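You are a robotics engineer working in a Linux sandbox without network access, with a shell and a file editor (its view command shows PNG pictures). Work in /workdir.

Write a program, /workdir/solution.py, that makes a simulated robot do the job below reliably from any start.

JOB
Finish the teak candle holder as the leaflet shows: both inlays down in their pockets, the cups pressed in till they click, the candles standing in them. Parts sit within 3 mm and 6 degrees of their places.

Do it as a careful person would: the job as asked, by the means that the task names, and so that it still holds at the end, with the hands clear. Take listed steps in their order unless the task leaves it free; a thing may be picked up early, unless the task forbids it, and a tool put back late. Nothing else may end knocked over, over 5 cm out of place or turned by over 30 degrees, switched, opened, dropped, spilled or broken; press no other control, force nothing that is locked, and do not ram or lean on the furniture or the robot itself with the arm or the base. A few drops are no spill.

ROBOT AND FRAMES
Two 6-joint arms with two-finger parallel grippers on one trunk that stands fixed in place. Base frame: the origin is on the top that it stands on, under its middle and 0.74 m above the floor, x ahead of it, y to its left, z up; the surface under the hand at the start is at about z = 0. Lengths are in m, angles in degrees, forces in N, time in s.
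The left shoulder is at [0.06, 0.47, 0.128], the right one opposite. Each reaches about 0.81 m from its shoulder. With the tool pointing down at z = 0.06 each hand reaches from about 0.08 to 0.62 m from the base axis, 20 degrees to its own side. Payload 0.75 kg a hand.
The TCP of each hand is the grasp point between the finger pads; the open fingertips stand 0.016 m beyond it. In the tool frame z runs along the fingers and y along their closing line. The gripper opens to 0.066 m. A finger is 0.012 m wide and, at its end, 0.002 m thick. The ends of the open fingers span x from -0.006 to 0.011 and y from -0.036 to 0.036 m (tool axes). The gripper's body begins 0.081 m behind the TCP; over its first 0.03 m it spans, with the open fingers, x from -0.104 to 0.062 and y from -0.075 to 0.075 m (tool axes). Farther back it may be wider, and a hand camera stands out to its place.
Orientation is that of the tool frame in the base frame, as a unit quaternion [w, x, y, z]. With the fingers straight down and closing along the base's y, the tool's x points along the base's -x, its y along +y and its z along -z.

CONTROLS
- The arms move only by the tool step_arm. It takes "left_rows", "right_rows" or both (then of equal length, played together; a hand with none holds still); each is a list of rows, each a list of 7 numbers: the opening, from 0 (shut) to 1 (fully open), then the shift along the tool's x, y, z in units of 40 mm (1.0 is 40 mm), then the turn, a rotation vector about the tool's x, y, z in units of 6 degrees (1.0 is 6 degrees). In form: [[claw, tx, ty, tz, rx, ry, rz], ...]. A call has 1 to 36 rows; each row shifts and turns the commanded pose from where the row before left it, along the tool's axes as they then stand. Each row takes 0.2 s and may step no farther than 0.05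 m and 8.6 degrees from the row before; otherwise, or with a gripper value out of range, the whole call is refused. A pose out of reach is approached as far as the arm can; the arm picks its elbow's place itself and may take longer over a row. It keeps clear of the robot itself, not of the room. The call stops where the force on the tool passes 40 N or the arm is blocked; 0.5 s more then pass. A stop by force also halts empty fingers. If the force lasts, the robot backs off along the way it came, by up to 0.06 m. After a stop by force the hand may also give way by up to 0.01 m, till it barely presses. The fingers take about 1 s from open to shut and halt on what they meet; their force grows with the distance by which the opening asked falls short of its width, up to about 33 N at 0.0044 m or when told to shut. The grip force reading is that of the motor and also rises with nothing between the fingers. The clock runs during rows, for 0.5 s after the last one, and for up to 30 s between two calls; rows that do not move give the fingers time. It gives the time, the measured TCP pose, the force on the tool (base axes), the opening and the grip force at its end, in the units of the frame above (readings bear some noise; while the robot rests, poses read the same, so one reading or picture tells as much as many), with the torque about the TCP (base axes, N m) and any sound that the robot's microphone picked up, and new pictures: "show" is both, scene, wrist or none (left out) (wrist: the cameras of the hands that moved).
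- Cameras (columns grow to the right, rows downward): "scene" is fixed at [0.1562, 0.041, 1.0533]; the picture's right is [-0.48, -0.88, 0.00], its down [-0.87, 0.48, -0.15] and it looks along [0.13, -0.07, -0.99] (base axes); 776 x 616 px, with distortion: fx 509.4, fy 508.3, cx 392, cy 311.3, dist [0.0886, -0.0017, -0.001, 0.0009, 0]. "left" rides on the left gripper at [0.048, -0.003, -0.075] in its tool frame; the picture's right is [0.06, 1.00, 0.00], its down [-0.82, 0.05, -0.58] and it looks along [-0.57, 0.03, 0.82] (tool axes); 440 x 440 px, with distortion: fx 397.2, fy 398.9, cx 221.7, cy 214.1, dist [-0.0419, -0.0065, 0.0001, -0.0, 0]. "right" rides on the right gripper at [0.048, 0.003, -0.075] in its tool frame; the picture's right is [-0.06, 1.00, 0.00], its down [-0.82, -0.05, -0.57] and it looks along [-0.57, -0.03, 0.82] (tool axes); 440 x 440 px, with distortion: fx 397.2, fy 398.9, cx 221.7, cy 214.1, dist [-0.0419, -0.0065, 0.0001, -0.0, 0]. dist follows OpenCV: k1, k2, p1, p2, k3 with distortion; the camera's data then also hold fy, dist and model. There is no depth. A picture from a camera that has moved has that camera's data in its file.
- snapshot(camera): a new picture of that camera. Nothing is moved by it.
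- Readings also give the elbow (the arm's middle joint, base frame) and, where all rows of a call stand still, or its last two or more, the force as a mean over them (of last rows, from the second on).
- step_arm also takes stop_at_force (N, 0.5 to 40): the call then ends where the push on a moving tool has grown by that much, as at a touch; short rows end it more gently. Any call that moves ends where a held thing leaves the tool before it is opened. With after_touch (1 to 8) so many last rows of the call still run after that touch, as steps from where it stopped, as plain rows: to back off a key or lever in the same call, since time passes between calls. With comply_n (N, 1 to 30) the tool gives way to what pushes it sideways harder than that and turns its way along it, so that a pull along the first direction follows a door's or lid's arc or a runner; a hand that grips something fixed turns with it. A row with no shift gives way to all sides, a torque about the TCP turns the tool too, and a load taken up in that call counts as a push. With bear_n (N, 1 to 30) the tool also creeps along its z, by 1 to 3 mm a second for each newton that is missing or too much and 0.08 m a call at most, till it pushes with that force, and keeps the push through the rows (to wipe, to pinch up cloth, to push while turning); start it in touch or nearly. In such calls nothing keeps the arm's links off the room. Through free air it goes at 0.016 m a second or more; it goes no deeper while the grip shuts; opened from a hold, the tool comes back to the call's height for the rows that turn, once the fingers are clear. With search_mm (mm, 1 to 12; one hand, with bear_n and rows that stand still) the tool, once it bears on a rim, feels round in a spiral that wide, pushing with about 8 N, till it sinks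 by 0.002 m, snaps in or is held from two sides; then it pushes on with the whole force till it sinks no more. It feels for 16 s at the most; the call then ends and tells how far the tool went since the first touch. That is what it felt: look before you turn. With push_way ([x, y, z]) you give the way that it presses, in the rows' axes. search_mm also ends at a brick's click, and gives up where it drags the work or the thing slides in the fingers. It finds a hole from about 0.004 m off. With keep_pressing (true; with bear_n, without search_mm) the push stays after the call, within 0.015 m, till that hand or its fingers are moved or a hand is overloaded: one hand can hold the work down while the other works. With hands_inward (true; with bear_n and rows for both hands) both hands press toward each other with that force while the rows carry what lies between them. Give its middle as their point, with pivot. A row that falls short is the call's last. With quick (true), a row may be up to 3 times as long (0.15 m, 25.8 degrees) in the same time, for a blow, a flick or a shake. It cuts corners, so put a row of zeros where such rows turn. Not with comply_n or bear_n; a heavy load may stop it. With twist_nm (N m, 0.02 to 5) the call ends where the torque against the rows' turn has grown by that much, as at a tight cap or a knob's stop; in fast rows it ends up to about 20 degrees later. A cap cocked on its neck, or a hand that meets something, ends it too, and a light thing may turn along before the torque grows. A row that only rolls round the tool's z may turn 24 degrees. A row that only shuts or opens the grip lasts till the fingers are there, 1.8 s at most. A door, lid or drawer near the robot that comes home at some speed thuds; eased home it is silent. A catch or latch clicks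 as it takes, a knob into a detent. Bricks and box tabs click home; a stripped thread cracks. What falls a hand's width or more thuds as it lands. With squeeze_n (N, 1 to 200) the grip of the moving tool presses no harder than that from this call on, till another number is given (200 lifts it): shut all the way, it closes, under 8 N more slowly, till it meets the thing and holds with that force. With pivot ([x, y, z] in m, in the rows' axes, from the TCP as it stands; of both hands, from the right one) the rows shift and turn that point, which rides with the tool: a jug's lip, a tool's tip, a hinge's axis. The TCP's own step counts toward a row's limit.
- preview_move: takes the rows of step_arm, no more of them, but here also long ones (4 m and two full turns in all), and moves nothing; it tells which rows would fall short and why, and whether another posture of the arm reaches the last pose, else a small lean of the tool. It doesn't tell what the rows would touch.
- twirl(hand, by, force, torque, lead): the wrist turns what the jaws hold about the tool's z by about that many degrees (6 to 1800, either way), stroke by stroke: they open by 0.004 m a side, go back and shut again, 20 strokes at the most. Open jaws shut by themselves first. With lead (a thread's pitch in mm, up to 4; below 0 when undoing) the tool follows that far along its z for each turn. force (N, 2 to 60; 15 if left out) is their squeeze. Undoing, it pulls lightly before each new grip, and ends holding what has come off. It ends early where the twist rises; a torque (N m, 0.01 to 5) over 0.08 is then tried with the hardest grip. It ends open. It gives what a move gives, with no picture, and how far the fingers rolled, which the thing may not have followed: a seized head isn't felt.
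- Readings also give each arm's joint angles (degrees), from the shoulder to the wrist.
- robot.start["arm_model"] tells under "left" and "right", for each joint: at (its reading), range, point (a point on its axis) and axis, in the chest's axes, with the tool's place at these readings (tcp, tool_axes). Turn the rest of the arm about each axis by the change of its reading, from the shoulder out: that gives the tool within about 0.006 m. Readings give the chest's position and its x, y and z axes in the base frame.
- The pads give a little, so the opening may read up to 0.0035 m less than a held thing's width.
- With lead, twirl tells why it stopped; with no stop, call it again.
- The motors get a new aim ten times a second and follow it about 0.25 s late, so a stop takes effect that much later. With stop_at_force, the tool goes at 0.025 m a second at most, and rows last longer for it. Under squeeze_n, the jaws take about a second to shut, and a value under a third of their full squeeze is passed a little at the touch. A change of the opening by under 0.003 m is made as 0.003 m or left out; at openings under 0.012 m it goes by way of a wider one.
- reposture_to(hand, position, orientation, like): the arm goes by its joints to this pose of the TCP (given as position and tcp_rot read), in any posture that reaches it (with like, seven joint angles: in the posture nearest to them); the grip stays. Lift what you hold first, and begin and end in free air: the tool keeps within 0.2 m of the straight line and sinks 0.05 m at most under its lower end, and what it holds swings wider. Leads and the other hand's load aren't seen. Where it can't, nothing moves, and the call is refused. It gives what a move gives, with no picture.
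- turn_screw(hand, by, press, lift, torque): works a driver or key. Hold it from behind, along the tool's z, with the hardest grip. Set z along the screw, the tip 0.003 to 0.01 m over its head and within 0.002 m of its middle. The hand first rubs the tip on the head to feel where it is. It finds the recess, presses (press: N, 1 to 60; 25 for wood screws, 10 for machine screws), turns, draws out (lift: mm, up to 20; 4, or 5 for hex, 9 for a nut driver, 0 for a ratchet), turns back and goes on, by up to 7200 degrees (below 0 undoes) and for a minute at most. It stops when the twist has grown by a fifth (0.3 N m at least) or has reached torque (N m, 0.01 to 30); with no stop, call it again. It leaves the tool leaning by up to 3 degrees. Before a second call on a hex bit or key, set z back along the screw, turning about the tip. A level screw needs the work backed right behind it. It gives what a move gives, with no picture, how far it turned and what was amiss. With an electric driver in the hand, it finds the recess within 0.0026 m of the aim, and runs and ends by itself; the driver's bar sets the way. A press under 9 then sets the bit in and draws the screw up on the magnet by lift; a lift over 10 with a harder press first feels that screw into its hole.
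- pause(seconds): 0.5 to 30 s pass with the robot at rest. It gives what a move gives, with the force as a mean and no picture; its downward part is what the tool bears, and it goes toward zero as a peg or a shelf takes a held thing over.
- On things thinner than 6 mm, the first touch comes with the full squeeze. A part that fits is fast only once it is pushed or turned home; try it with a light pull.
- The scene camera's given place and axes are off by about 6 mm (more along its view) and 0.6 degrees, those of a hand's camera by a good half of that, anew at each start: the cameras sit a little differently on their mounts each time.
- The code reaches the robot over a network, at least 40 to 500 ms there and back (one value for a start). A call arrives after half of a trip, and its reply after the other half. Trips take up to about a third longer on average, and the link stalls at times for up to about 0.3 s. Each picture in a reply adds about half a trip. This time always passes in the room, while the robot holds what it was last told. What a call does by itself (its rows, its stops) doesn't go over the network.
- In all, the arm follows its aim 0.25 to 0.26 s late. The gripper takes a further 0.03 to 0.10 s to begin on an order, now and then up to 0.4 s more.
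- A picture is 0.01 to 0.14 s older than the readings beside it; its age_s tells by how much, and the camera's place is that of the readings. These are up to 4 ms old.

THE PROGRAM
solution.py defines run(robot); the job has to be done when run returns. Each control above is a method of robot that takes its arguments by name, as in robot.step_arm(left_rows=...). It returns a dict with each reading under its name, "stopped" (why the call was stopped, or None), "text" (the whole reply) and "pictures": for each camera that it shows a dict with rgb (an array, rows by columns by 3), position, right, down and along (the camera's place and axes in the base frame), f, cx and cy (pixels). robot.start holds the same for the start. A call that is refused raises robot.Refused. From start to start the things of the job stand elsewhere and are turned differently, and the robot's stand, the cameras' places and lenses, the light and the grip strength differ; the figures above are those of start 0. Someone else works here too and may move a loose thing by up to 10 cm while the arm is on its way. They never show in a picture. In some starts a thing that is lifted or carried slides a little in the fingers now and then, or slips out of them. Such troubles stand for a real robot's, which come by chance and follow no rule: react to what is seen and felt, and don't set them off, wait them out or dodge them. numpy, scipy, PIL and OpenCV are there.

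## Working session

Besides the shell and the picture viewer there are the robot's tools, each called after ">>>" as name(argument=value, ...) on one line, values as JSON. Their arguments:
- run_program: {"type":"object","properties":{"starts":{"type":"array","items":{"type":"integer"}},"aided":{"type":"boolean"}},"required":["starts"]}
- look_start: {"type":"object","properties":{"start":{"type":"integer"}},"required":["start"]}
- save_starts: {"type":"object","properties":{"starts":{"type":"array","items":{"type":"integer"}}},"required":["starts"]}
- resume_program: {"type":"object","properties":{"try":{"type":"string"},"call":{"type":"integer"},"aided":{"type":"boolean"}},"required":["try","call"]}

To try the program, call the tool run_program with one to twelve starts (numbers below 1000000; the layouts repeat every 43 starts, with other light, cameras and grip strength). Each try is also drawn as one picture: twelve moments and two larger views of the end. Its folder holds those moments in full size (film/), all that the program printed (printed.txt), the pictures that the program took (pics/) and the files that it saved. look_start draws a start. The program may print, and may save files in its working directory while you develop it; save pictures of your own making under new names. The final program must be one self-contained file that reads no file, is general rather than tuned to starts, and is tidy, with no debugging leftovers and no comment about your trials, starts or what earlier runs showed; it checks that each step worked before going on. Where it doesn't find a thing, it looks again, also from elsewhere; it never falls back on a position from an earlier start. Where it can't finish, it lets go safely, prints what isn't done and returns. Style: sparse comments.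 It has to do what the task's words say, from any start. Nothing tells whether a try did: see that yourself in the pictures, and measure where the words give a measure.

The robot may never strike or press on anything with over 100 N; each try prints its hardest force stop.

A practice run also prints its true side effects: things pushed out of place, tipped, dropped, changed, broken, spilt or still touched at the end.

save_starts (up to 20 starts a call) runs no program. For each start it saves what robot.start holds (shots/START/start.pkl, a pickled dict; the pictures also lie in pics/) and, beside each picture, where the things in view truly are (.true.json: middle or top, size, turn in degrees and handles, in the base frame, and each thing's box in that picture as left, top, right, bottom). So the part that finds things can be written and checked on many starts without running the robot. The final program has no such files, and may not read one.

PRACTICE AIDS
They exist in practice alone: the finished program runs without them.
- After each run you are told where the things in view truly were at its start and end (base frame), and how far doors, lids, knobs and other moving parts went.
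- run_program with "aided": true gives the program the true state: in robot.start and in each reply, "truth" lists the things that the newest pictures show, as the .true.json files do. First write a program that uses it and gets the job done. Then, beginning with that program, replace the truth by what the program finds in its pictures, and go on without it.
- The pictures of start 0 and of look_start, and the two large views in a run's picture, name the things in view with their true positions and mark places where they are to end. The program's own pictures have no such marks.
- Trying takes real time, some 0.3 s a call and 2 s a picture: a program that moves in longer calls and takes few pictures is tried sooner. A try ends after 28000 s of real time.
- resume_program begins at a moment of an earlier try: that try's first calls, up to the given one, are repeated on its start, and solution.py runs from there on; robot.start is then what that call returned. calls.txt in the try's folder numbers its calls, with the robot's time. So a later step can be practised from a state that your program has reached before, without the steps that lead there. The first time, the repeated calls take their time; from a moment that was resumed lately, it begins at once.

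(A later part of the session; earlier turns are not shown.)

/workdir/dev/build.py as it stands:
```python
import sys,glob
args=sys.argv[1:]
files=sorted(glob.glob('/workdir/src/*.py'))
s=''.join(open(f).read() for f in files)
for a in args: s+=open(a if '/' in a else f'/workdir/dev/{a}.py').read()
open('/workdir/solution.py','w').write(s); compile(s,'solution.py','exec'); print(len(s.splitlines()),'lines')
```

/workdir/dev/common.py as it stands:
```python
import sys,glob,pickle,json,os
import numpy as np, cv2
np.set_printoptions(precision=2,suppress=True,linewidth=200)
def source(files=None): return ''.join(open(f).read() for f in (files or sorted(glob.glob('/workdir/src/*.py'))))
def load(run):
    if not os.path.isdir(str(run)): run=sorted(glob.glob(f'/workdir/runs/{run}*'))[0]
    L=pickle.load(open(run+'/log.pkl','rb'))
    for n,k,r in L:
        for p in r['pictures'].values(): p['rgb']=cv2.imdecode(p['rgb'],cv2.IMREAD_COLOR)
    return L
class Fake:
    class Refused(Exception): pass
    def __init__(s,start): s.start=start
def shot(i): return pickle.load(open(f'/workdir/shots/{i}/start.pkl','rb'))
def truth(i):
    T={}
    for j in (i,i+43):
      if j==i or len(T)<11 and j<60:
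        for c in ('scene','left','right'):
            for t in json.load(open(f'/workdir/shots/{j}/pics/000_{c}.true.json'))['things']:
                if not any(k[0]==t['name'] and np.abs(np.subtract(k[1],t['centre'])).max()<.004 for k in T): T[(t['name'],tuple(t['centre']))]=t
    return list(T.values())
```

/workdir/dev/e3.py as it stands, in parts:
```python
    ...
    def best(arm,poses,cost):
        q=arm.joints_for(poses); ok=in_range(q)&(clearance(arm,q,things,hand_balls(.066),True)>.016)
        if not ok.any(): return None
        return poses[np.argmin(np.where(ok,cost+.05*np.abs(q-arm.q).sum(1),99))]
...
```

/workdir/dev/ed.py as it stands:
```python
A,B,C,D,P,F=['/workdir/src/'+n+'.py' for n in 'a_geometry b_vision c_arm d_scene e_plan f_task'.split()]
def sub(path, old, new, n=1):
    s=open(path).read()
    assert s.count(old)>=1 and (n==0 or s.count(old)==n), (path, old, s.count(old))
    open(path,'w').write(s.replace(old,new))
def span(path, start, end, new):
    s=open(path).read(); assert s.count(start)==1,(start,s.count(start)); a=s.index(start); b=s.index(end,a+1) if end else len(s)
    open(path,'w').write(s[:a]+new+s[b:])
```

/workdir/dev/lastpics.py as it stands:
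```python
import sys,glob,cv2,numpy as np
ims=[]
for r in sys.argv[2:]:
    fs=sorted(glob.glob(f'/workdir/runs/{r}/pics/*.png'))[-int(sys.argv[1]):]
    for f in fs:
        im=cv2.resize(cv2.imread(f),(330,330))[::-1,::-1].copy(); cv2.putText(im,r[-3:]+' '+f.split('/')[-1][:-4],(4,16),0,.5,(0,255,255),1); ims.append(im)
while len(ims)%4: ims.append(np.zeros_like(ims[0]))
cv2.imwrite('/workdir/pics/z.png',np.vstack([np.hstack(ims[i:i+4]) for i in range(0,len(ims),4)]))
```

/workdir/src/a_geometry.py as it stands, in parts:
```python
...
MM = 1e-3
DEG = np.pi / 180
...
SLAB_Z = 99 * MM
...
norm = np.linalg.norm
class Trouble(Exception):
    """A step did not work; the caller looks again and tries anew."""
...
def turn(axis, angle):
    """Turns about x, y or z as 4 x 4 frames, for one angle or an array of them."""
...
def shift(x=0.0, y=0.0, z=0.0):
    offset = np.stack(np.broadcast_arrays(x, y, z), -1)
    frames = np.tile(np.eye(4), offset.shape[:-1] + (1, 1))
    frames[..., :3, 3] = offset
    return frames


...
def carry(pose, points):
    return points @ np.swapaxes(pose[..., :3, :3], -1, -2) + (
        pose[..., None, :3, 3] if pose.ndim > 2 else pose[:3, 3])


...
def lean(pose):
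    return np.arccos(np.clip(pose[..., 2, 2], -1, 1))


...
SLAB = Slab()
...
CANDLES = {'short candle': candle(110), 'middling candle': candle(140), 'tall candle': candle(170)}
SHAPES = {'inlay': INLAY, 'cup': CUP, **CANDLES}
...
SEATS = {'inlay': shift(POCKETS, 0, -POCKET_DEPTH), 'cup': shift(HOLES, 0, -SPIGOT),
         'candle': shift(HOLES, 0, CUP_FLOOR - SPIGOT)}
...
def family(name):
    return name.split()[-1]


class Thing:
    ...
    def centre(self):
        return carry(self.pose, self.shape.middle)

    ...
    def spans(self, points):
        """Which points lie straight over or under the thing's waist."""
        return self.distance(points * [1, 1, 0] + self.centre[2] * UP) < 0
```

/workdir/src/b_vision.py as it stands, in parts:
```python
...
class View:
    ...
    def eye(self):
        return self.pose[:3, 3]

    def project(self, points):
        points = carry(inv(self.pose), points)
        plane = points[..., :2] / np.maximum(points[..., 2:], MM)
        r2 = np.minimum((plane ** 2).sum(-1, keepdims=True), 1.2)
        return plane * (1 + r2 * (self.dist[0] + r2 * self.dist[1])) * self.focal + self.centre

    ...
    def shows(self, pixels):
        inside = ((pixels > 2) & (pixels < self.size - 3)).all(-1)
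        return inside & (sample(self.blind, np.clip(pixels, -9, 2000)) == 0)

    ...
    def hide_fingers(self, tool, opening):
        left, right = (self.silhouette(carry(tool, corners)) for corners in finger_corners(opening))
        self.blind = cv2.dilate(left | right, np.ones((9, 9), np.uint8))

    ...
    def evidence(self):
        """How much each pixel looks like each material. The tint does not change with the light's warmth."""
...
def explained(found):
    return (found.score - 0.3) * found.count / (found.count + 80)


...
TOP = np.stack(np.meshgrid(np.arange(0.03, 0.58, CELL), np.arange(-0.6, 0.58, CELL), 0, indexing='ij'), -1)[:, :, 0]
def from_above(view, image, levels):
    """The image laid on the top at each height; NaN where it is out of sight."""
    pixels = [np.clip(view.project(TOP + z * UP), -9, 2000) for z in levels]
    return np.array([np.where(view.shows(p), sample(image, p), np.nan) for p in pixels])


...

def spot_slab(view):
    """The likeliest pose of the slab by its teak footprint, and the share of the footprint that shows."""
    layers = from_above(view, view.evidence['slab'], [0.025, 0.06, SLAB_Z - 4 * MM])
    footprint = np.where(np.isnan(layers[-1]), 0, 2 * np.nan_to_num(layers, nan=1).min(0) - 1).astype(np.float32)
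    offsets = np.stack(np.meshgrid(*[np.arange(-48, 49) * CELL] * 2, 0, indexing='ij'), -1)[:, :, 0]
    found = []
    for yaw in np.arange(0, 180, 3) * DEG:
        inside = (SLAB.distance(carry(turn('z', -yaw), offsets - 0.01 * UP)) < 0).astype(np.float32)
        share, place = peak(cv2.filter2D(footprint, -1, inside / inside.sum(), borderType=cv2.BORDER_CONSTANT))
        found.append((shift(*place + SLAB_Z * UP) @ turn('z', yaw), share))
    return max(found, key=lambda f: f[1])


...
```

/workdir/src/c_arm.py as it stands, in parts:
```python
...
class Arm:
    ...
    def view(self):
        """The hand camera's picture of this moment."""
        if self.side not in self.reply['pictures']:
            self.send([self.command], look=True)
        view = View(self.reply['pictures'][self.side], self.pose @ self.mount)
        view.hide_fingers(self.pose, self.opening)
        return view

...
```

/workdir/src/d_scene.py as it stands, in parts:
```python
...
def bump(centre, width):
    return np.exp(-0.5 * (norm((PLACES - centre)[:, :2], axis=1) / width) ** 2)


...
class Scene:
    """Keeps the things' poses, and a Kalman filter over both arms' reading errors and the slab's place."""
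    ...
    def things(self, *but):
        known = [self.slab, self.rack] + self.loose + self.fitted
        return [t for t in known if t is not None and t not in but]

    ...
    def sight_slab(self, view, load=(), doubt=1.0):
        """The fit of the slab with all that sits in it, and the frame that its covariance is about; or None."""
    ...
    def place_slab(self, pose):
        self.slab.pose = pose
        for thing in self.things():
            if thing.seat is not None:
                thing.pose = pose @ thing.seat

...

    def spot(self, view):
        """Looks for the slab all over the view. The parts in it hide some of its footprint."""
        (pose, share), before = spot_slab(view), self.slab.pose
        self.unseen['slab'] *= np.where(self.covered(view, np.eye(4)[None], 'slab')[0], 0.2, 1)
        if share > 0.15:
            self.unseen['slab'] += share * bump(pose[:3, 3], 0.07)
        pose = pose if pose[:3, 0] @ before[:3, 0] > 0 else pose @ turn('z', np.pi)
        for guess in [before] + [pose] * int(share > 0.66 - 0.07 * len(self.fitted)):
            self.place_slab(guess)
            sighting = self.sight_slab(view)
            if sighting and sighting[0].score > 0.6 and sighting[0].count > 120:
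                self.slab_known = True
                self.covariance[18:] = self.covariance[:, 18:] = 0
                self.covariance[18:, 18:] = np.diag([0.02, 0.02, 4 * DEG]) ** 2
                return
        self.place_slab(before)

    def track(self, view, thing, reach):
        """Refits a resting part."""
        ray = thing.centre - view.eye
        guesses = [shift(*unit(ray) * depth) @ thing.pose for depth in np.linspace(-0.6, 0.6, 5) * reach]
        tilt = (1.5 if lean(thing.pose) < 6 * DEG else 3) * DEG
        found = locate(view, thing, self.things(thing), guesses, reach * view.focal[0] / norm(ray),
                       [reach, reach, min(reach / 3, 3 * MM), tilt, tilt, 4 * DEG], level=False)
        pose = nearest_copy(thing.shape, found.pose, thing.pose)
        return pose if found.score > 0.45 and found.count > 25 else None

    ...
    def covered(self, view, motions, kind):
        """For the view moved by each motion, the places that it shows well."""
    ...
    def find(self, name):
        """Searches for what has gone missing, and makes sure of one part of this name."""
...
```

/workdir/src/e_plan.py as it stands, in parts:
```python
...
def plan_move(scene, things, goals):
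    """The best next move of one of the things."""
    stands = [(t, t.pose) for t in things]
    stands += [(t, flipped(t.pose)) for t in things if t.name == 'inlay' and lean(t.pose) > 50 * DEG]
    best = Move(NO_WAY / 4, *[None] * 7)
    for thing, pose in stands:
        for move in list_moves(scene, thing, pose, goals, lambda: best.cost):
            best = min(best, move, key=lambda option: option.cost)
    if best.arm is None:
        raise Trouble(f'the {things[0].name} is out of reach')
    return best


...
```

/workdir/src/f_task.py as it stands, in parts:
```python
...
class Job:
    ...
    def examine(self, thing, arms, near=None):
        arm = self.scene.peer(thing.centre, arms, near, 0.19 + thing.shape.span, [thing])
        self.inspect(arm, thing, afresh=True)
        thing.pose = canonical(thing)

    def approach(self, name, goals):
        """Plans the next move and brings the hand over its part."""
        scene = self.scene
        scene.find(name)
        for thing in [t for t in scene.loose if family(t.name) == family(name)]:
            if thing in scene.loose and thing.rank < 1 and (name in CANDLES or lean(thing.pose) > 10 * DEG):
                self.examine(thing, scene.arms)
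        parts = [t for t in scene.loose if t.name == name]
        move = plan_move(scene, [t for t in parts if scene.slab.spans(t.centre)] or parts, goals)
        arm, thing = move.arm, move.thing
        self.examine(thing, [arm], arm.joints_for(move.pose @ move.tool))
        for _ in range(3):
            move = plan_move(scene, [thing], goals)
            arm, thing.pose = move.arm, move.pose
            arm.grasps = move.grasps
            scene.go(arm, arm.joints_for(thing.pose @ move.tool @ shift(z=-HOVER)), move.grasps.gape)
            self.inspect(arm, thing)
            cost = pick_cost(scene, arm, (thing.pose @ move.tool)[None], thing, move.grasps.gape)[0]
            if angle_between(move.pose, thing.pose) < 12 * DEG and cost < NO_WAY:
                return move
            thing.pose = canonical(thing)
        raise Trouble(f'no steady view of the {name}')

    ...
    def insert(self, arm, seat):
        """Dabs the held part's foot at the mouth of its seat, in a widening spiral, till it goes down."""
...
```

View /workdir/pics/z.png

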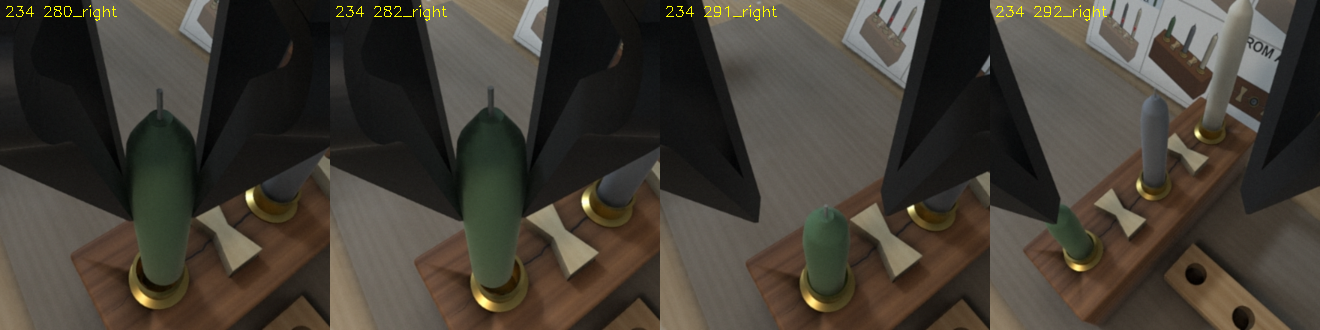

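```bash
cd /workdir && python3 - <<'EOF'
import sys; sys.path.insert(0,'dev')
from ed import *
span(F,"    def approach(self, name, goals):","        arm, thing = move.arm, move.thing\n",'''    def choose(self, name, goals):
        """Plans the next move, after a close look at whatever it hinges on."""
        scene = self.scene
        scene.find(name)
        for thing in list(scene.loose):
            if thing.name in CANDLES:
                matters = name in CANDLES or norm(goals[:, :2, 3] - thing.centre[:2], axis=1).min() < 0.1
            else:
                matters = thing.name == name and lean(thing.pose) > 10 * DEG
            if matters and thing.rank < 1 and thing in scene.loose:
                self.examine(thing, scene.arms)
        parts = [t for t in scene.loose if t.name == name]
        try:
            return plan_move(scene, [t for t in parts if scene.slab.spans(t.centre)] or parts, goals)
        except Trouble:
            for thing in parts:
                self.examine(thing, scene.arms)
            raise

    def approach(self, name, goals):
        """Brings the hand over the part for the next move."""
        scene, move = self.scene, self.choose(name, goals)
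''')
sub(P,"""    if best.arm is None:
        raise Trouble(f'the {things[0].name} is out of reach')""","""    if best.arm is None:
        raise Trouble(f'no way to take the {things[0].name}' if things else 'the part is gone')""")
EOF
sed -n 36,85p src/f_task.py
```

```text
        scene, before = self.scene, thing.pose
        view = scene.look(arm, COUNTS if afresh else ())
        fixed = thing.name in CANDLES or thing.seat is not None
        pose = scene.track(view, thing, 0.014) if fixed or not afresh else None
        if pose is None and afresh:
            lying = thing.name in CANDLES and lean(before) > 45 * DEG
            found, merit = identify(view, thing.name, thing.ground, scene.things(thing), lying, thing.name in CANDLES)
            pose = found.pose if found and merit > 0.3 else None
        if pose is None or thing not in scene.loose:
            scene.lose(thing)
            raise Trouble(f'the {thing.name} is not where it was')
        thing.pose, thing.rank = nearest_copy(thing.shape, pose, before), 1.0

    def examine(self, thing, arms, near=None):
        arm = self.scene.peer(thing.centre, arms, near, 0.19 + thing.shape.span, [thing])
        self.inspect(arm, thing, afresh=True)
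        thing.pose = canonical(thing)

    def choose(self, name, goals):
        """Plans the next move, after a close look at whatever it hinges on."""
        scene = self.scene
        scene.find(name)
        for thing in list(scene.loose):
            if thing.name in CANDLES:
                matters = name in CANDLES or norm(goals[:, :2, 3] - thing.centre[:2], axis=1).min() < 0.1
            else:
                matters = thing.name == name and lean(thing.pose) > 10 * DEG
            if matters and thing.rank < 1 and thing in scene.loose:
                self.examine(thing, scene.arms)
        parts = [t for t in scene.loose if t.name == name]
        try:
            return plan_move(scene, [t for t in parts if scene.slab.spans(t.centre)] or parts, goals)
        except Trouble:
            for thing in parts:
                self.examine(thing, scene.arms)
            raise

    def approach(self, name, goals):
        """Brings the hand over the part for the next move."""
        scene, move = self.scene, self.choose(name, goals)
        arm, thing = move.arm, move.thing
        self.examine(thing, [arm], arm.joints_for(move.pose @ move.tool))
        for _ in range(3):
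            move = plan_move(scene, [thing], goals)
            arm, thing.pose = move.arm, move.pose
            arm.grasps = move.grasps
            scene.go(arm, arm.joints_for(thing.pose @ move.tool @ shift(z=-HOVER)), move.grasps.gape)
            self.inspect(arm, thing)
            cost = pick_cost(scene, arm, (thing.pose @ move.tool)[None], thing, move.grasps.gape)[0]
            if angle_between(move.pose, thing.pose) < 12 * DEG and cost < NO_WAY:
```

```bash
cd /workdir && python3 - <<'EOF'
import sys; sys.path.insert(0,'dev')
from ed import *
sub(P,"""raise Trouble(f'no way to take the {things[0].name}' if things else 'the part is gone')""","""raise Trouble('no hand can take the next part to its place')""")
EOF
python3 dev/build.py && python3 dev/lint.py; python3 dev/build.py spy shim
```

```text
1947 lines
unused arg edges eye
unused arg edges eye
unused arg edges eye
unused arg edges eye
2037 lines
```

>>> run_program(starts=[238,239,240,241,242,243,244,245,246,247,248,249], aided=false)

```text
start 238: the program ran to its end; ended at 451 s after 159 calls; force stops 0; side effects: none; picture: runs/031_start238/film.png
truly, at the start (base frame, m): teak slab middle [0.259, 0.081, 0.054], turned -177.0 degrees; butterfly inlay middle [0.484, 0.189, 0.021], turned 47.0 degrees; butterfly inlay middle [0.271, 0.215, 0.021], turned 78.0 degrees; short candle middle [0.377, -0.315, 0.064], turned -89.0 degrees; middling candle middle [0.378, -0.38, 0.079], turned -89.0 degrees; tall candle middle [0.376, -0.25, 0.094], turned -89.0 degrees; brass candle cup middle [0.336, 0.273, 0.028], turned -178.0 degrees; brass candle cup middle [0.476, 0.127, 0.028], turned 172.0 degrees; brass candle cup middle [0.421, 0.343, 0.028], turned 177.0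 degrees; candle work board middle [0.373, -0.045, 0.017], turned -89.0 degrees; candle holder leaflet middle [0.664, -0.089, 0.133], turned -91.0 degrees
truly, at the end (base frame, m): teak slab middle [0.259, 0.081, 0.054], turned -177.0 degrees; butterfly inlay middle [0.306, 0.084, 0.099], turned -177.0 degrees; butterfly inlay middle [0.212, 0.079, 0.099], turned -177.0 degrees; short candle middle [0.354, 0.086, 0.142], turned 116.0 degrees; middling candle middle [0.259, 0.081, 0.157], turned 171.0 degrees; tall candle middle [0.164, 0.077, 0.172], turned 126.0 degrees; brass candle cup middle [0.259, 0.081, 0.1], turned 146.0 degrees; brass candle cup middle [0.164, 0.077, 0.1], turned -157.0 degrees; brass candle cup middle [0.354, 0.086, 0.1], turned 25.0 degrees
The candle holder is finished.
wall 847 cpu 92 pics 85

start 239: the program ran to its end; ended at 481 s after 168 calls; force stops 0; side effects: none; picture: runs/031_start239/film.png
truly, at the start (base frame, m): teak slab middle [0.451, -0.012, 0.054], turned -80.0 degrees; butterfly inlay middle [0.239, 0.163, 0.021], turned 45.0 degrees; butterfly inlay middle [0.265, 0.27, 0.021], turned -178.0 degrees; short candle middle [0.349, -0.337, 0.064], turned -90.0 degrees; middling candle middle [0.349, -0.402, 0.079], turned -90.0 degrees; tall candle middle [0.348, -0.272, 0.094], turned -90.0 degrees; brass candle cup middle [0.347, -0.052, 0.028], turned -66.0 degrees; brass candle cup middle [0.413, 0.303, 0.028], turned 82.0 degrees; brass candle cup middle [0.355, 0.3, 0.028], turned 94.0 degrees; candle work board middle [0.347, -0.067, 0.017], turned -90.0 degrees; candle holder leaflet middle [0.643, -0.061, 0.133], turned -89.0 degrees
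truly, at the end (base frame, m): teak slab middle [0.451, -0.012, 0.054], turned -80.0 degrees; butterfly inlay middle [0.459, -0.059, 0.099], turned 100.0 degrees; butterfly inlay middle [0.443, 0.035, 0.099], turned 100.0 degrees; short candle middle [0.435, 0.081, 0.142], turned -176.0 degrees; middling candle middle [0.451, -0.012, 0.157], turned 173.0 degrees; tall candle middle [0.466, -0.106, 0.172], turned 57.0 degrees; brass candle cup middle [0.467, -0.106, 0.1], turned -84.0 degrees; brass candle cup middle [0.451, -0.012, 0.1], turned 110.0 degrees; brass candle cup middle [0.435, 0.082, 0.1], turned 43.0 degrees
The candle holder is finished.
wall 881 cpu 88 pics 83

start 240: the program ran to its end; ended at 522 s after 184 calls; force stops 0; side effects: none; picture: runs/031_start240/film.png
truly, at the start (base frame, m): teak slab middle [0.373, -0.056, 0.054], turned 145.0 degrees; butterfly inlay middle [0.471, 0.196, 0.021], turned 172.0 degrees; butterfly inlay middle [0.315, 0.312, 0.021], turned 171.0 degrees; short candle middle [0.337, -0.279, 0.064], turned -93.0 degrees; middling candle middle [0.334, -0.344, 0.079], turned -93.0 degrees; tall candle middle [0.341, -0.214, 0.094], turned -93.0 degrees; brass candle cup middle [0.197, 0.172, 0.028], turned -99.0 degrees; brass candle cup middle [0.423, 0.117, 0.028], turned 102.0 degrees; brass candle cup middle [0.471, 0.268, 0.028], turned 29.0 degrees; candle work board middle [0.352, -0.009, 0.017], turned -93.0 degrees; candle holder leaflet middle [0.662, -0.015, 0.133], turned -90.0 degrees
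truly, at the end (base frame, m): teak slab middle [0.372, -0.056, 0.054], turned 145.0 degrees; butterfly inlay middle [0.411, -0.083, 0.099], turned 144.0 degrees; butterfly inlay middle [0.334, -0.028, 0.099], turned 145.0 degrees; middling candle middle [0.373, -0.056, 0.157], turned 156.0 degrees; tall candle middle [0.45, -0.11, 0.172], turned 60.0 degrees; brass candle cup middle [0.372, -0.056, 0.1], turned -34.0 degrees
Setback: the left arm was stopped: stopped in row 5 (left hand): the held thing left the tool; the commanded pose is now the measured one
The candle holder is finished.
wall 941 cpu 111 pics 97

start 241: the program ran to its end; ended at 505 s after 187 calls; force stops 0; side effects: none; picture: runs/031_start241/film.png
truly, at the start (base frame, m): teak slab middle [0.395, -0.009, 0.054], turned 105.0 degrees; butterfly inlay middle [0.409, 0.21, 0.021], turned -109.0 degrees; butterfly inlay middle [0.236, 0.384, 0.021], turned 51.0 degrees; short candle middle [0.368, -0.249, 0.064], turned -91.0 degrees; middling candle middle [0.367, -0.314, 0.079], turned -91.0 degrees; tall candle middle [0.368, -0.184, 0.094], turned -91.0 degrees; brass candle cup middle [0.449, 0.39, 0.028], turned -28.0 degrees; brass candle cup middle [0.18, 0.257, 0.017], turned 88.0 degrees; brass candle cup middle [0.471, 0.189, 0.028], turned 15.0 degrees; candle work board middle [0.371, 0.021, 0.017], turned -91.0 degrees; candle holder leaflet middle [0.669, 0.0, 0.133], turned -90.0 degrees
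truly, at the end (base frame, m): teak slab middle [0.395, -0.009, 0.054], turned 105.0 degrees; butterfly inlay middle [0.407, -0.055, 0.099], turned -74.0 degrees; butterfly inlay middle [0.382, 0.037, 0.099], turned -75.0 degrees; short candle middle [0.37, 0.082, 0.142], turned -161.0 degrees; middling candle middle [0.395, -0.01, 0.157], turned -130.0 degrees; tall candle middle [0.42, -0.101, 0.172], turned 55.0 degrees; brass candle cup middle [0.395, -0.009, 0.1], turned -55.0 degrees; brass candle cup middle [0.42, -0.101, 0.1], turned -98.0 degrees; brass candle cup middle [0.37, 0.082, 0.1], turned -23.0 degrees
The candle holder is finished.
wall 939 cpu 107 pics 102

start 242: the program ran to its end; ended at 519 s after 188 calls; force stops 0; side effects: none; picture: runs/031_start242/film.png
truly, at the start (base frame, m): teak slab middle [0.355, -0.043, 0.054], turned 32.0 degrees; butterfly inlay middle [0.205, 0.223, 0.021], turned 98.0 degrees; butterfly inlay middle [0.199, 0.28, 0.021], turned 74.0 degrees; short candle middle [0.364, -0.241, 0.064], turned -89.0 degrees; middling candle middle [0.365, -0.306, 0.079], turned -89.0 degrees; tall candle middle [0.364, -0.176, 0.094], turned -89.0 degrees; brass candle cup middle [0.419, 0.389, 0.028], turned -29.0 degrees; brass candle cup middle [0.467, 0.23, 0.028], turned 151.0 degrees; brass candle cup middle [0.249, 0.167, 0.028], turned 59.0 degrees; candle work board middle [0.362, 0.029, 0.017], turned -89.0 degrees; candle holder leaflet middle [0.662, 0.035, 0.133], turned -90.0 degrees
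truly, at the end (base frame, m): teak slab middle [0.355, -0.043, 0.054], turned 32.0 degrees; butterfly inlay middle [0.395, -0.018, 0.099], turned -148.0 degrees; butterfly inlay middle [0.314, -0.068, 0.099], turned 32.0 degrees; short candle middle [0.435, 0.007, 0.142], turned -81.0 degrees; middling candle middle [0.354, -0.043, 0.157], turned 150.0 degrees; tall candle middle [0.274, -0.093, 0.172], turned -49.0 degrees; brass candle cup middle [0.274, -0.093, 0.1], turned -70.0 degrees; brass candle cup middle [0.355, -0.043, 0.1], turned 122.0 degrees; brass candle cup middle [0.435, 0.007, 0.1], turned 35.0 degrees
Setback: the inlay is not where it was
The candle holder is finished.
wall 984 cpu 119 pics 98

start 243: the program ran to its end; ended at 564 s after 189 calls; force stops 0; side effects: none; picture: runs/031_start243/film.png
truly, at the start (base frame, m): teak slab middle [0.253, -0.143, 0.054], turned 113.0 degrees; butterfly inlay middle [0.314, 0.169, 0.021], turned 171.0 degrees; butterfly inlay middle [0.185, 0.286, 0.017], turned -121.0 degrees; short candle middle [0.372, -0.285, 0.064], turned -90.0 degrees; middling candle middle [0.372, -0.35, 0.079], turned -90.0 degrees; tall candle middle [0.372, -0.22, 0.094], turned -90.0 degrees; brass candle cup middle [0.479, 0.258, 0.028], turned -143.0 degrees; brass candle cup middle [0.474, 0.093, 0.028], turned -51.0 degrees; brass candle cup middle [0.334, 0.424, 0.017], turned 146.0 degrees; candle work board middle [0.372, -0.015, 0.017], turned -90.0 degrees; candle holder leaflet middle [0.663, 0.024, 0.133], turned -91.0 degrees
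truly, at the end (base frame, m): teak slab middle [0.253, -0.142, 0.054], turned 113.0 degrees; butterfly inlay middle [0.235, -0.098, 0.099], turned 113.0 degrees; butterfly inlay middle [0.271, -0.186, 0.099], turned -67.0 degrees; short candle middle [0.216, -0.055, 0.142], turned -154.0 degrees; middling candle middle [0.253, -0.142, 0.157], turned -58.0 degrees; tall candle middle [0.289, -0.23, 0.172], turned -74.0 degrees; brass candle cup middle [0.217, -0.055, 0.1], turned -177.0 degrees; brass candle cup middle [0.253, -0.142, 0.1], turned -85.0 degrees; brass candle cup middle [0.289, -0.23, 0.1], turned -20.0 degrees
The candle holder is finished.
wall 1003 cpu 134 pics 107

start 244: the program ran to its end; ended at 597 s after 202 calls; force stops 0; side effects: none; picture: runs/031_start244/film.png
truly, at the start (base frame, m): teak slab middle [0.242, -0.191, 0.054], turned 84.0 degrees; butterfly inlay middle [0.231, 0.135, 0.021], turned 77.0 degrees; butterfly inlay middle [0.202, 0.34, 0.021], turned 61.0 degrees; short candle middle [0.371, -0.291, 0.064], turned -89.0 degrees; middling candle middle [0.372, -0.356, 0.079], turned -89.0 degrees; tall candle middle [0.37, -0.226, 0.094], turned -89.0 degrees; brass candle cup middle [0.481, -0.069, 0.028], turned -148.0 degrees; brass candle cup middle [0.447, 0.039, 0.028], turned -1.0 degrees; brass candle cup middle [0.474, 0.205, 0.028], turned 78.0 degrees; candle work board middle [0.367, -0.021, 0.017], turned -89.0 degrees; candle holder leaflet middle [0.662, -0.015, 0.133], turned -90.0 degrees
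truly, at the end (base frame, m): teak slab middle [0.243, -0.191, 0.054], turned 84.0 degrees; butterfly inlay middle [0.247, -0.143, 0.099], turned -96.0 degrees; butterfly inlay middle [0.238, -0.238, 0.099], turned -95.0 degrees; short candle middle [0.251, -0.096, 0.142], turned -156.0 degrees; middling candle middle [0.242, -0.191, 0.157], turned -73.0 degrees; tall candle middle [0.233, -0.285, 0.172], turned -109.0 degrees; brass candle cup middle [0.243, -0.191, 0.1], turned 148.0 degrees; brass candle cup middle [0.252, -0.096, 0.1], turned -27.0 degrees; brass candle cup middle [0.233, -0.285, 0.1], turned 146.0 degrees
Setback: the left arm was stopped: stopped in row 4 (left hand): the held thing left the tool; the commanded pose is now the measured one
The candle holder is finished.
wall 1104 cpu 136 pics 114

start 245: the program ran to its end; ended at 458 s after 161 calls; force stops 0; side effects: none; picture: runs/031_start245/film.png
truly, at the start (base frame, m): teak slab middle [0.312, -0.01, 0.054], turned 74.0 degrees; butterfly inlay middle [0.491, 0.292, 0.021], turned -56.0 degrees; butterfly inlay middle [0.246, 0.366, 0.021], turned 29.0 degrees; short candle middle [0.376, -0.266, 0.064], turned -90.0 degrees; middling candle middle [0.376, -0.331, 0.079], turned -90.0 degrees; tall candle middle [0.377, -0.201, 0.094], turned -90.0 degrees; brass candle cup middle [0.267, 0.243, 0.028], turned 95.0 degrees; brass candle cup middle [0.464, 0.081, 0.028], turned -170.0 degrees; brass candle cup middle [0.464, 0.022, 0.028], turned 102.0 degrees; candle work board middle [0.378, 0.004, 0.017], turned -90.0 degrees; candle holder leaflet middle [0.662, 0.035, 0.133], turned -90.0 degrees
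truly, at the end (base frame, m): teak slab middle [0.312, -0.01, 0.054], turned 74.0 degrees; butterfly inlay middle [0.324, 0.036, 0.099], turned -106.0 degrees; butterfly inlay middle [0.298, -0.056, 0.099], turned 74.0 degrees; short candle middle [0.337, 0.081, 0.142], turned 6.0 degrees; middling candle middle [0.312, -0.01, 0.157], turned 108.0 degrees; tall candle middle [0.285, -0.102, 0.172], turned -96.0 degrees; brass candle cup middle [0.337, 0.081, 0.1], turned 53.0 degrees; brass candle cup middle [0.312, -0.01, 0.1], turned 176.0 degrees; brass candle cup middle [0.286, -0.102, 0.1], turned 111.0 degrees
The candle holder is finished.
wall 868 cpu 91 pics 82

start 246: the program ran to its end; ended at 519 s after 189 calls; force stops 0; side effects: none; picture: runs/031_start246/film.png
truly, at the start (base frame, m): teak slab middle [0.334, -0.049, 0.054], turned -93.0 degrees; butterfly inlay middle [0.356, 0.217, 0.021], turned -117.0 degrees; butterfly inlay middle [0.231, 0.235, 0.021], turned -113.0 degrees; short candle middle [0.342, -0.32, 0.064], turned -93.0 degrees; middling candle middle [0.339, -0.385, 0.079], turned -93.0 degrees; tall candle middle [0.345, -0.255, 0.094], turned -93.0 degrees; brass candle cup middle [0.427, -0.091, 0.028], turned 124.0 degrees; brass candle cup middle [0.438, 0.017, 0.028], turned -133.0 degrees; brass candle cup middle [0.384, 0.336, 0.028], turned 3.0 degrees; candle work board middle [0.354, -0.05, 0.017], turned -93.0 degrees; candle holder leaflet middle [0.662, -0.015, 0.133], turned -90.0 degrees
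truly, at the end (base frame, m): teak slab middle [0.335, -0.049, 0.054], turned -93.0 degrees; butterfly inlay middle [0.338, -0.002, 0.099], turned -93.0 degrees; middling candle middle [0.336, -0.05, 0.157], turned 54.0 degrees; tall candle middle [0.33, -0.144, 0.172], turned -86.0 degrees; brass candle cup middle [0.331, -0.144, 0.1], turned -178.0 degrees; brass candle cup middle [0.335, -0.049, 0.1], turned -155.0 degrees
Setback: lost sight of the cup
Setback: the cup is not where it was
The candle holder is finished.
wall 969 cpu 116 pics 98

start 247: the program ran to its end; ended at 512 s after 174 calls; force stops 0; side effects: none; picture: runs/031_start247/film.png
truly, at the start (base frame, m): teak slab middle [0.384, 0.033, 0.054], turned -165.0 degrees; butterfly inlay middle [0.187, 0.216, 0.02], turned 91.0 degrees; butterfly inlay middle [0.259, 0.392, 0.021], turned -165.0 degrees; short candle middle [0.35, -0.246, 0.064], turned -92.0 degrees; middling candle middle [0.348, -0.311, 0.079], turned -92.0 degrees; tall candle middle [0.352, -0.181, 0.094], turned -92.0 degrees; brass candle cup middle [0.235, 0.166, 0.028], turned -99.0 degrees; brass candle cup middle [0.419, 0.28, 0.028], turned 177.0 degrees; brass candle cup middle [0.336, 0.202, 0.028], turned 154.0 degrees; candle work board middle [0.357, 0.024, 0.017], turned -92.0 degrees; candle holder leaflet middle [0.656, -0.067, 0.133], turned -89.0 degrees
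truly, at the end (base frame, m): teak slab middle [0.384, 0.033, 0.054], turned -165.0 degrees; butterfly inlay middle [0.429, 0.045, 0.099], turned 14.0 degrees; butterfly inlay middle [0.338, 0.021, 0.099], turned -166.0 degrees; short candle middle [0.476, 0.057, 0.142], turned -51.0 degrees; middling candle middle [0.384, 0.034, 0.157], turned 121.0 degrees; tall candle middle [0.292, 0.009, 0.172], turned 125.0 degrees; brass candle cup middle [0.475, 0.057, 0.1], turned -142.0 degrees; brass candle cup middle [0.384, 0.033, 0.1], turned 169.0 degrees; brass candle cup middle [0.292, 0.009, 0.1], turned 136.0 degrees
Setback: the cup is not where it was
The candle holder is finished.
wall 950 cpu 91 pics 90

start 248: the program ran to its end; ended at 525 s after 174 calls; force stops 0; side effects: none; picture: runs/031_start248/film.png
truly, at the start (base frame, m): teak slab middle [0.33, -0.029, 0.054], turned 86.0 degrees; butterfly inlay middle [0.463, 0.036, 0.021], turned 67.0 degrees; butterfly inlay middle [0.259, 0.259, 0.021], turned -78.0 degrees; short candle middle [0.353, -0.273, 0.064], turned -92.0 degrees; tall candle middle [0.355, -0.208, 0.094], turned -92.0 degrees; brass candle cup middle [0.171, 0.204, 0.017], turned -92.0 degrees; brass candle cup middle [0.445, 0.135, 0.028], turned 92.0 degrees; brass candle cup middle [0.345, 0.279, 0.028], turned 90.0 degrees; candle work board middle [0.361, -0.003, 0.017], turned -92.0 degrees; candle holder leaflet middle [0.658, -0.017, 0.133], turned -90.0 degrees
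truly, at the end (base frame, m): teak slab middle [0.33, -0.029, 0.054], turned 86.0 degrees; butterfly inlay middle [0.327, -0.076, 0.099], turned 86.0 degrees; butterfly inlay middle [0.333, 0.019, 0.099], turned -94.0 degrees; short candle middle [0.337, 0.066, 0.142], turned 29.0 degrees; middling candle middle [0.33, -0.028, 0.157], turned 96.0 degrees; tall candle middle [0.324, -0.124, 0.172], turned -87.0 degrees; brass candle cup middle [0.324, -0.124, 0.1], turned 165.0 degrees; brass candle cup middle [0.33, -0.029, 0.1], turned 112.0 degrees; brass candle cup middle [0.337, 0.066, 0.1], turned 45.0 degrees
The candle holder is finished.
wall 967 cpu 108 pics 92

start 249: the program ran to its end; ended at 618 s after 211 calls; force stops 0; side effects: none; picture: runs/031_start249/film.png
truly, at the start (base frame, m): teak slab middle [0.273, -0.177, 0.054], turned 95.0 degrees; butterfly inlay middle [0.394, 0.396, 0.021], turned 175.0 degrees; butterfly inlay middle [0.208, 0.333, 0.021], turned -143.0 degrees; short candle middle [0.369, -0.267, 0.064], turned -89.0 degrees; middling candle middle [0.369, -0.332, 0.079], turned -89.0 degrees; tall candle middle [0.368, -0.202, 0.094], turned -89.0 degrees; brass candle cup middle [0.429, -0.083, 0.028], turned -7.0 degrees; brass candle cup middle [0.468, 0.12, 0.028], turned 90.0 degrees; brass candle cup middle [0.372, 0.035, 0.028], turned 178.0 degrees; candle work board middle [0.365, 0.003, 0.017], turned -89.0 degrees; candle holder leaflet middle [0.658, 0.097, 0.133], turned -90.0 degrees
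truly, at the end (base frame, m): teak slab middle [0.273, -0.177, 0.054], turned 95.0 degrees; butterfly inlay middle [0.278, -0.224, 0.099], turned 95.0 degrees; butterfly inlay middle [0.269, -0.129, 0.099], turned 95.0 degrees; short candle middle [0.265, -0.083, 0.142], turned -129.0 degrees; middling candle middle [0.273, -0.177, 0.157], turned -61.0 degrees; tall candle middle [0.281, -0.272, 0.172], turned -89.0 degrees; brass candle cup middle [0.273, -0.177, 0.1], turned -52.0 degrees; brass candle cup middle [0.281, -0.271, 0.1], turned 94.0 degrees; brass candle cup middle [0.265, -0.082, 0.1], turned 147.0 degrees
Setback: the right arm was stopped: stopped in row 5 (right hand): the held thing left the tool; the commanded pose is now the measured one
Setback: the cup is not where it was
Setback: the left arm was stopped: stopped in row 5 (left hand): the held thing left the tool; the commanded pose is now the measured one
The candle holder is finished.
wall 1091 cpu 147 pics 116
```

```bash
cd /workdir; python3 dev/lastpics.py 2 031_start240 031_start246; for r in 030_start232 031_start240 031_start244 031_start249; do echo $r; grep -B1 -A3 "TROUBLE send" runs/$r/spy.txt | cut -c1-110; done; grep -B2 -A3 "TROUBLE pick" runs/031_start246/spy.txt | cut -c1-110
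```

```text
030_start232
119 picked open 25.7 F 22.8 off [-0.1 -0.   1.5  0.2  0.3 -0.3]
120 TROUBLE send the right arm was stopped: stopped in row 5 (right hand): the held thing left the tool; the c
120 lose cup [252.7 -50.  152.2]
124 plan cup [237.1 -37.1  25.5] lean 2 right tilt 0 final 0 cost 0.2 
125 inspect cup [236.1 -39.7  27.5] lean 0
031_start240
 59 inspect cup [470.3 266.7  28.5] lean 0
 64 TROUBLE send the left arm was stopped: stopped in row 5 (left hand): the held thing left the tool; the com
 64 lose cup [469.1 267.9  63.6]
 68 plan cup [420.9 119.2  26.3] lean 1 left tilt 5 final 0 cost 0.1 
 69 inspect cup [421.6 117.   27.4] lean 1
031_start244
 83 picked open 25.5 F 33.5 off [ 0.5 -0.  -2.  -0.1  0.4 -0.4]
 84 TROUBLE send the left arm was stopped: stopped in row 4 (left hand): the held thing left the tool; the com
 84 lose cup [480.5 203.  146.7]
 89 plan cup [485.5 -77.7  25.6] lean 1 right tilt 5 final 0 cost 0.3 
 91 inspect cup [483.3 -74.2  27.4] lean 0
031_start249
 60 inspect cup [432.1 -81.   26. ] lean 0
 65 TROUBLE send the right arm was stopped: stopped in row 5 (right hand): the held thing left the tool; the c
 65 lose cup [429.8 -81.1  58.6]
 69 plan cup [429.7 -79.5  27. ] lean 1 right tilt 0 final 1 cost 0.1 
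 70 inspect cup [429.2 -79.3  26.5] lean 0
--
 94 inspect cup [404.5  -8.7  29.5] lean 0
100 TROUBLE send the left arm was stopped: stopped in row 5 (left hand): the held thing left the tool; the com
100 lose cup [404.1  -7.2  62.1]
104 plan cup [406.6  -7.5  26.2] lean 1 left tilt 15 final 0 cost 0.3 
105 inspect cup [406.8  -5.4  29.1] lean 0
108 inspect cup [443.2   9.4  27.2] lean 0
109 track failed
112 TROUBLE pick lost sight of the cup
112 plan cup [443.2   9.4  27.2] lean 0 left tilt 20 final 0 cost 1.5 
113 lose cup [443.2   9.4  27.2]
113 lose cup [443.2   9.4  27.2]
```

View /workdir/pics/z.png

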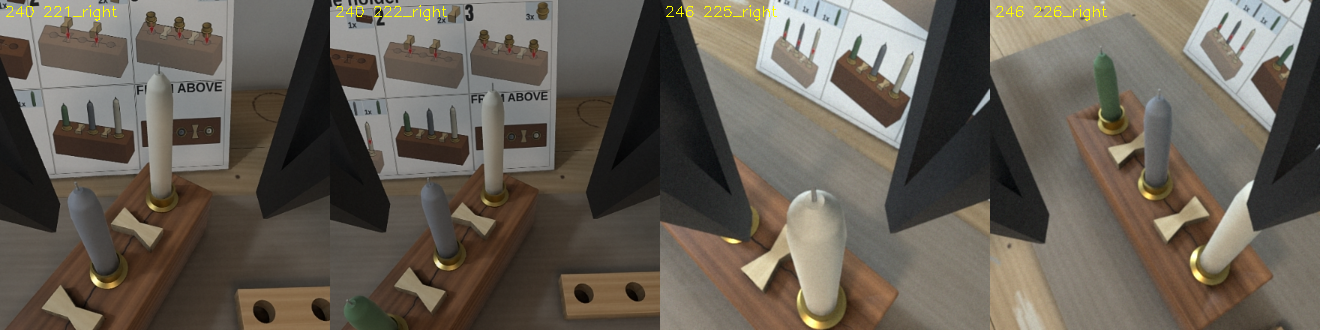

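```bash
cd /workdir && cat > dev/t_refind.py <<'EOF'
import sys; sys.path.insert(0,'dev')
from common import *
exec(source())
from multiprocessing import Pool
cv2.setNumThreads(1)
def job(run):
    L=load(run); N=pickle.load(open(glob.glob(f'/workdir/runs/{run}*')[0]+'/note.pkl','rb')); out=run+' '
    sc=Scene(Fake(L[0][2])); seen=set(); rng=np.random.default_rng(1)
    for call,tag,side,pose,mount,opening,things in N:
        if tag!='look' or pose[2,3]<.17 or call in seen or side not in L[call][2]['pictures']: continue
        seen.add(call); S=things[0][1]
        if S[2,3]<0: continue
        sc.fitted=[]; sc.loose=[]
        for n,p in things[1:]:
            if n in SHAPES and p[2,3]>.07:
                t=Thing(n,SHAPES[n],p); t.seat=min(SEATS[family(n)],key=lambda s:norm((S@s-p)[:3,3])); sc.fitted.append(t)
        if not sc.fitted: continue
        v=View(L[call][2]['pictures'][side],pose@mount); v.hide_fingers(pose,opening)
        e=carry(S,SLAB.lines[SLAB.lines[:,6]<1,:3]); vis=v.shows(v.project(e)).mean()
        if vis<.55: continue
        a=rng.uniform(0,6.28); sc.place_slab(shift(.07*np.cos(a),.07*np.sin(a))@S@turn('z',rng.normal()*.15)); sc.slab_known=False
        p,share=spot_slab(v); sc.spot(v)
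        ok='-'
        if sc.slab_known:
            f=sc.sight_slab(v)[0].pose; ok='OK' if norm((f-S)[:2,3])<.015 else 'WRONG'
        out+='| n%d v%.1f s%.2f d%.0f %s '%(len(sc.fitted),vis,share,1e3*norm((p-S)[:2,3]),ok)
    return out
if __name__=='__main__':
    with Pool(2) as p: print('\n'.join(p.map(job,sys.argv[1:],1)))
EOF
timeout 550 python3 dev/t_refind.py 031_start238 031_start240 031_start243 031_start246 031_start249 030_start234
```

```text
031_start238 | n5 v0.6 s0.04 d228 WRONG | n7 v0.6 s0.11 d143 - | n8 v0.7 s0.01 d234 - 
031_start240 | n2 v0.7 s0.12 d91 - | n3 v0.7 s0.06 d230 - | n5 v0.6 s0.12 d9 - | n8 v0.6 s0.01 d126 - | n8 v0.7 s0.05 d117 - | n8 v0.8 s0.06 d156 - 
031_start243 | n5 v0.6 s0.06 d224 - | n8 v0.6 s0.05 d136 - 
031_start246 | n3 v0.6 s0.05 d186 - | n8 v1.0 s0.04 d221 - 
031_start249 | n4 v0.6 s0.05 d225 - | n5 v0.6 s0.05 d227 - | n8 v0.6 s0.04 d137 - 
030_start234 | n5 v0.8 s0.05 d214 WRONG | n5 v0.7 s0.06 d95 - | n8 v0.9 s0.04 d203 - 
```

```bash
cd /workdir && cat > dev/t_refind2.py <<'EOF'
import sys; sys.path.insert(0,'dev')
from common import *
exec(source())
ims=[]
for run,pick in (('031_start246',-1),('031_start240',0),('030_start234',-1)):
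    L=load(run); N=pickle.load(open(glob.glob(f'/workdir/runs/{run}*')[0]+'/note.pkl','rb')); C=[]
    for call,tag,side,pose,mount,opening,things in N:
        if tag!='look' or pose[2,3]<.17 or side not in L[call][2]['pictures'] or not any(n in SHAPES and p[2,3]>.07 for n,p in things): continue
        S=things[0][1]; v=View(L[call][2]['pictures'][side],pose@mount); v.hide_fingers(pose,opening)
        if v.shows(v.project(carry(S,SLAB.lines[SLAB.lines[:,6]<1,:3]))).mean()>.55: C.append((v,S))
    v,S=C[pick]
    layers=from_above(v,v.evidence['slab'],[0.025,0.06,SLAB_Z-4*MM])
    fp=np.where(np.isnan(layers[-1]),0,2*np.nan_to_num(layers,nan=1).min(0)-1)
    ins=Thing('s',SLAB,S).spans(TOP); print(fp[ins].mean(),[np.nanmean(l[ins]) for l in layers],np.isnan(layers[-1][ins]).mean())
    g=lambda a:cv2.resize(cv2.cvtColor((a*255).astype(np.uint8),cv2.COLOR_GRAY2BGR),(300,300))
    ims.append(np.hstack([cv2.resize(v.rgb[...,::-1].astype(np.uint8),(300,300)),g(v.evidence['slab']),g((fp[:,100:284]+1)/2)]))
cv2.imwrite('pics/z.png',np.vstack(ims))
EOF
python3 dev/t_refind2.py
```

```text
-0.1235963 [np.float32(0.6624258), np.float32(0.6150216), np.float32(0.60131675)] 0.0014814814814814814
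-0.043821547 [np.float32(0.71372855), np.float32(0.7487988), np.float32(0.83556604)] 0.20867309117865085
-0.14278796 [np.float32(0.6852101), np.float32(0.6163552), np.float32(0.5992941)] 0.007410151908114116
```

View /workdir/pics/z.png

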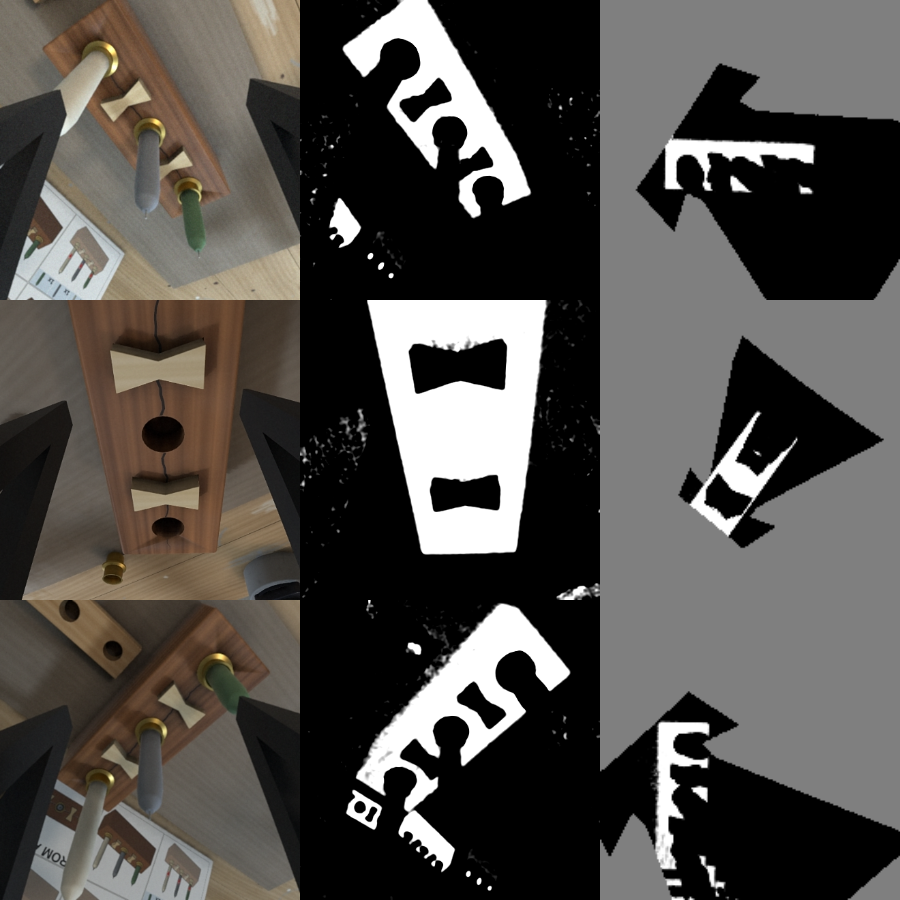

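```bash
cd /workdir && python3 - <<'EOF'
import sys; sys.path.insert(0,'dev')
from ed import *
sub(B,'''def spot_slab(view):
    """The likeliest pose of the slab by its teak footprint, and the share of the footprint that shows."""
    layers = from_above(view, view.evidence['slab'], [0.025, 0.06, SLAB_Z - 4 * MM])
''','''def spot_slab(view, furnished):
    """The likeliest pose of the slab by its teak footprint, and the share of the footprint that shows."""
    teak = view.evidence['slab'].copy()
    if furnished:
        patches = cv2.morphologyEx((teak > 0.5).astype(np.uint8), cv2.MORPH_OPEN, np.ones((7, 7)))
        for contour in cv2.findContours(patches, cv2.RETR_EXTERNAL, cv2.CHAIN_APPROX_SIMPLE)[0]:
            cv2.fillConvexPoly(teak, cv2.convexHull(contour), 1)
    layers = from_above(view, teak, [0.025, 0.06, SLAB_Z - 4 * MM])
''')
span(D,'    def spot(self, view):','    def track(self, view, thing, reach):','''    def spot(self, view):
        """Looks for the slab where it was and all over the view."""
        (pose, share), before = spot_slab(view, bool(self.fitted)), self.slab.pose
        self.unseen['slab'] *= np.where(self.covered(view, np.eye(4)[None], 'slab')[0], 0.2, 1)
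        if share > 0.15:
            self.unseen['slab'] += share * bump(pose[:3, 3], 0.07)
        pose = pose if pose[:3, 0] @ before[:3, 0] > 0 else pose @ turn('z', np.pi)
        best, merit = before, 0
        for guess in [before] + [pose] * int(share > 0.66):
            self.place_slab(guess)
            found, _ = self.sight_slab(view) or (None, None)
            if found and found.score > 0.6 and found.count > 120 and explained(found) > merit:
                best, merit = guess, explained(found)
        self.place_slab(best)
        if merit:
            self.slab_known = True
            self.covariance[18:] = self.covariance[:, 18:] = 0
            self.covariance[18:, 18:] = np.diag([0.02, 0.02, 4 * DEG]) ** 2

''')
EOF
sed -i 's/spot_slab(v)/spot_slab(v,True)/' dev/t_refind.py; timeout 550 python3 dev/t_refind.py 031_start238 031_start240 031_start243 031_start246 031_start249 030_start234 031_start239 031_start241 031_start242 031_start247
```

```text
031_start238 | n5 v0.6 s0.97 d26 WRONG | n7 v0.6 s0.47 d3 - | n8 v0.7 s0.88 d1 OK 
031_start240 | n2 v0.7 s0.80 d2 OK | n3 v0.7 s0.93 d13 OK | n5 v0.6 s0.76 d1 OK | n8 v0.6 s0.54 d8 - | n8 v0.7 s0.71 d1 OK | n8 v0.8 s0.73 d4 OK 
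031_start243 | n5 v0.6 s0.85 d6 OK | n8 v0.6 s0.72 d3 OK 
031_start246 | n3 v0.6 s0.90 d4 OK | n8 v1.0 s0.99 d2 OK 
031_start249 | n4 v0.6 s0.85 d12 OK | n5 v0.6 s0.87 d8 OK | n8 v0.6 s0.70 d2 OK 
030_start234 | n5 v0.8 s0.74 d13 OK | n5 v0.7 s0.65 d4 - | n8 v0.9 s1.00 d61 - 
031_start239 | n3 v0.6 s0.88 d6 OK | n7 v0.7 s0.22 d143 - | n8 v0.7 s0.65 d5 WRONG | n8 v0.6 s0.61 d4 WRONG 
031_start241 | n3 v0.6 s0.85 d3 OK | n7 v0.6 s0.94 d6 OK | n7 v0.6 s0.67 d7 OK | n8 v0.6 s0.70 d4 OK 
031_start242 | n8 v1.0 s0.83 d3 OK 
031_start247 | n2 v0.7 s0.79 d3 OK | n7 v0.6 s0.87 d2 OK | n8 v0.9 s0.65 d25 - 
```

```bash
cd /workdir && python3 dev/build.py && python3 dev/lint.py; cp solution.py dev/sol_032.py
```

```text
1954 lines
unused arg edges eye
unused arg edges eye
unused arg edges eye
unused arg edges eye
```

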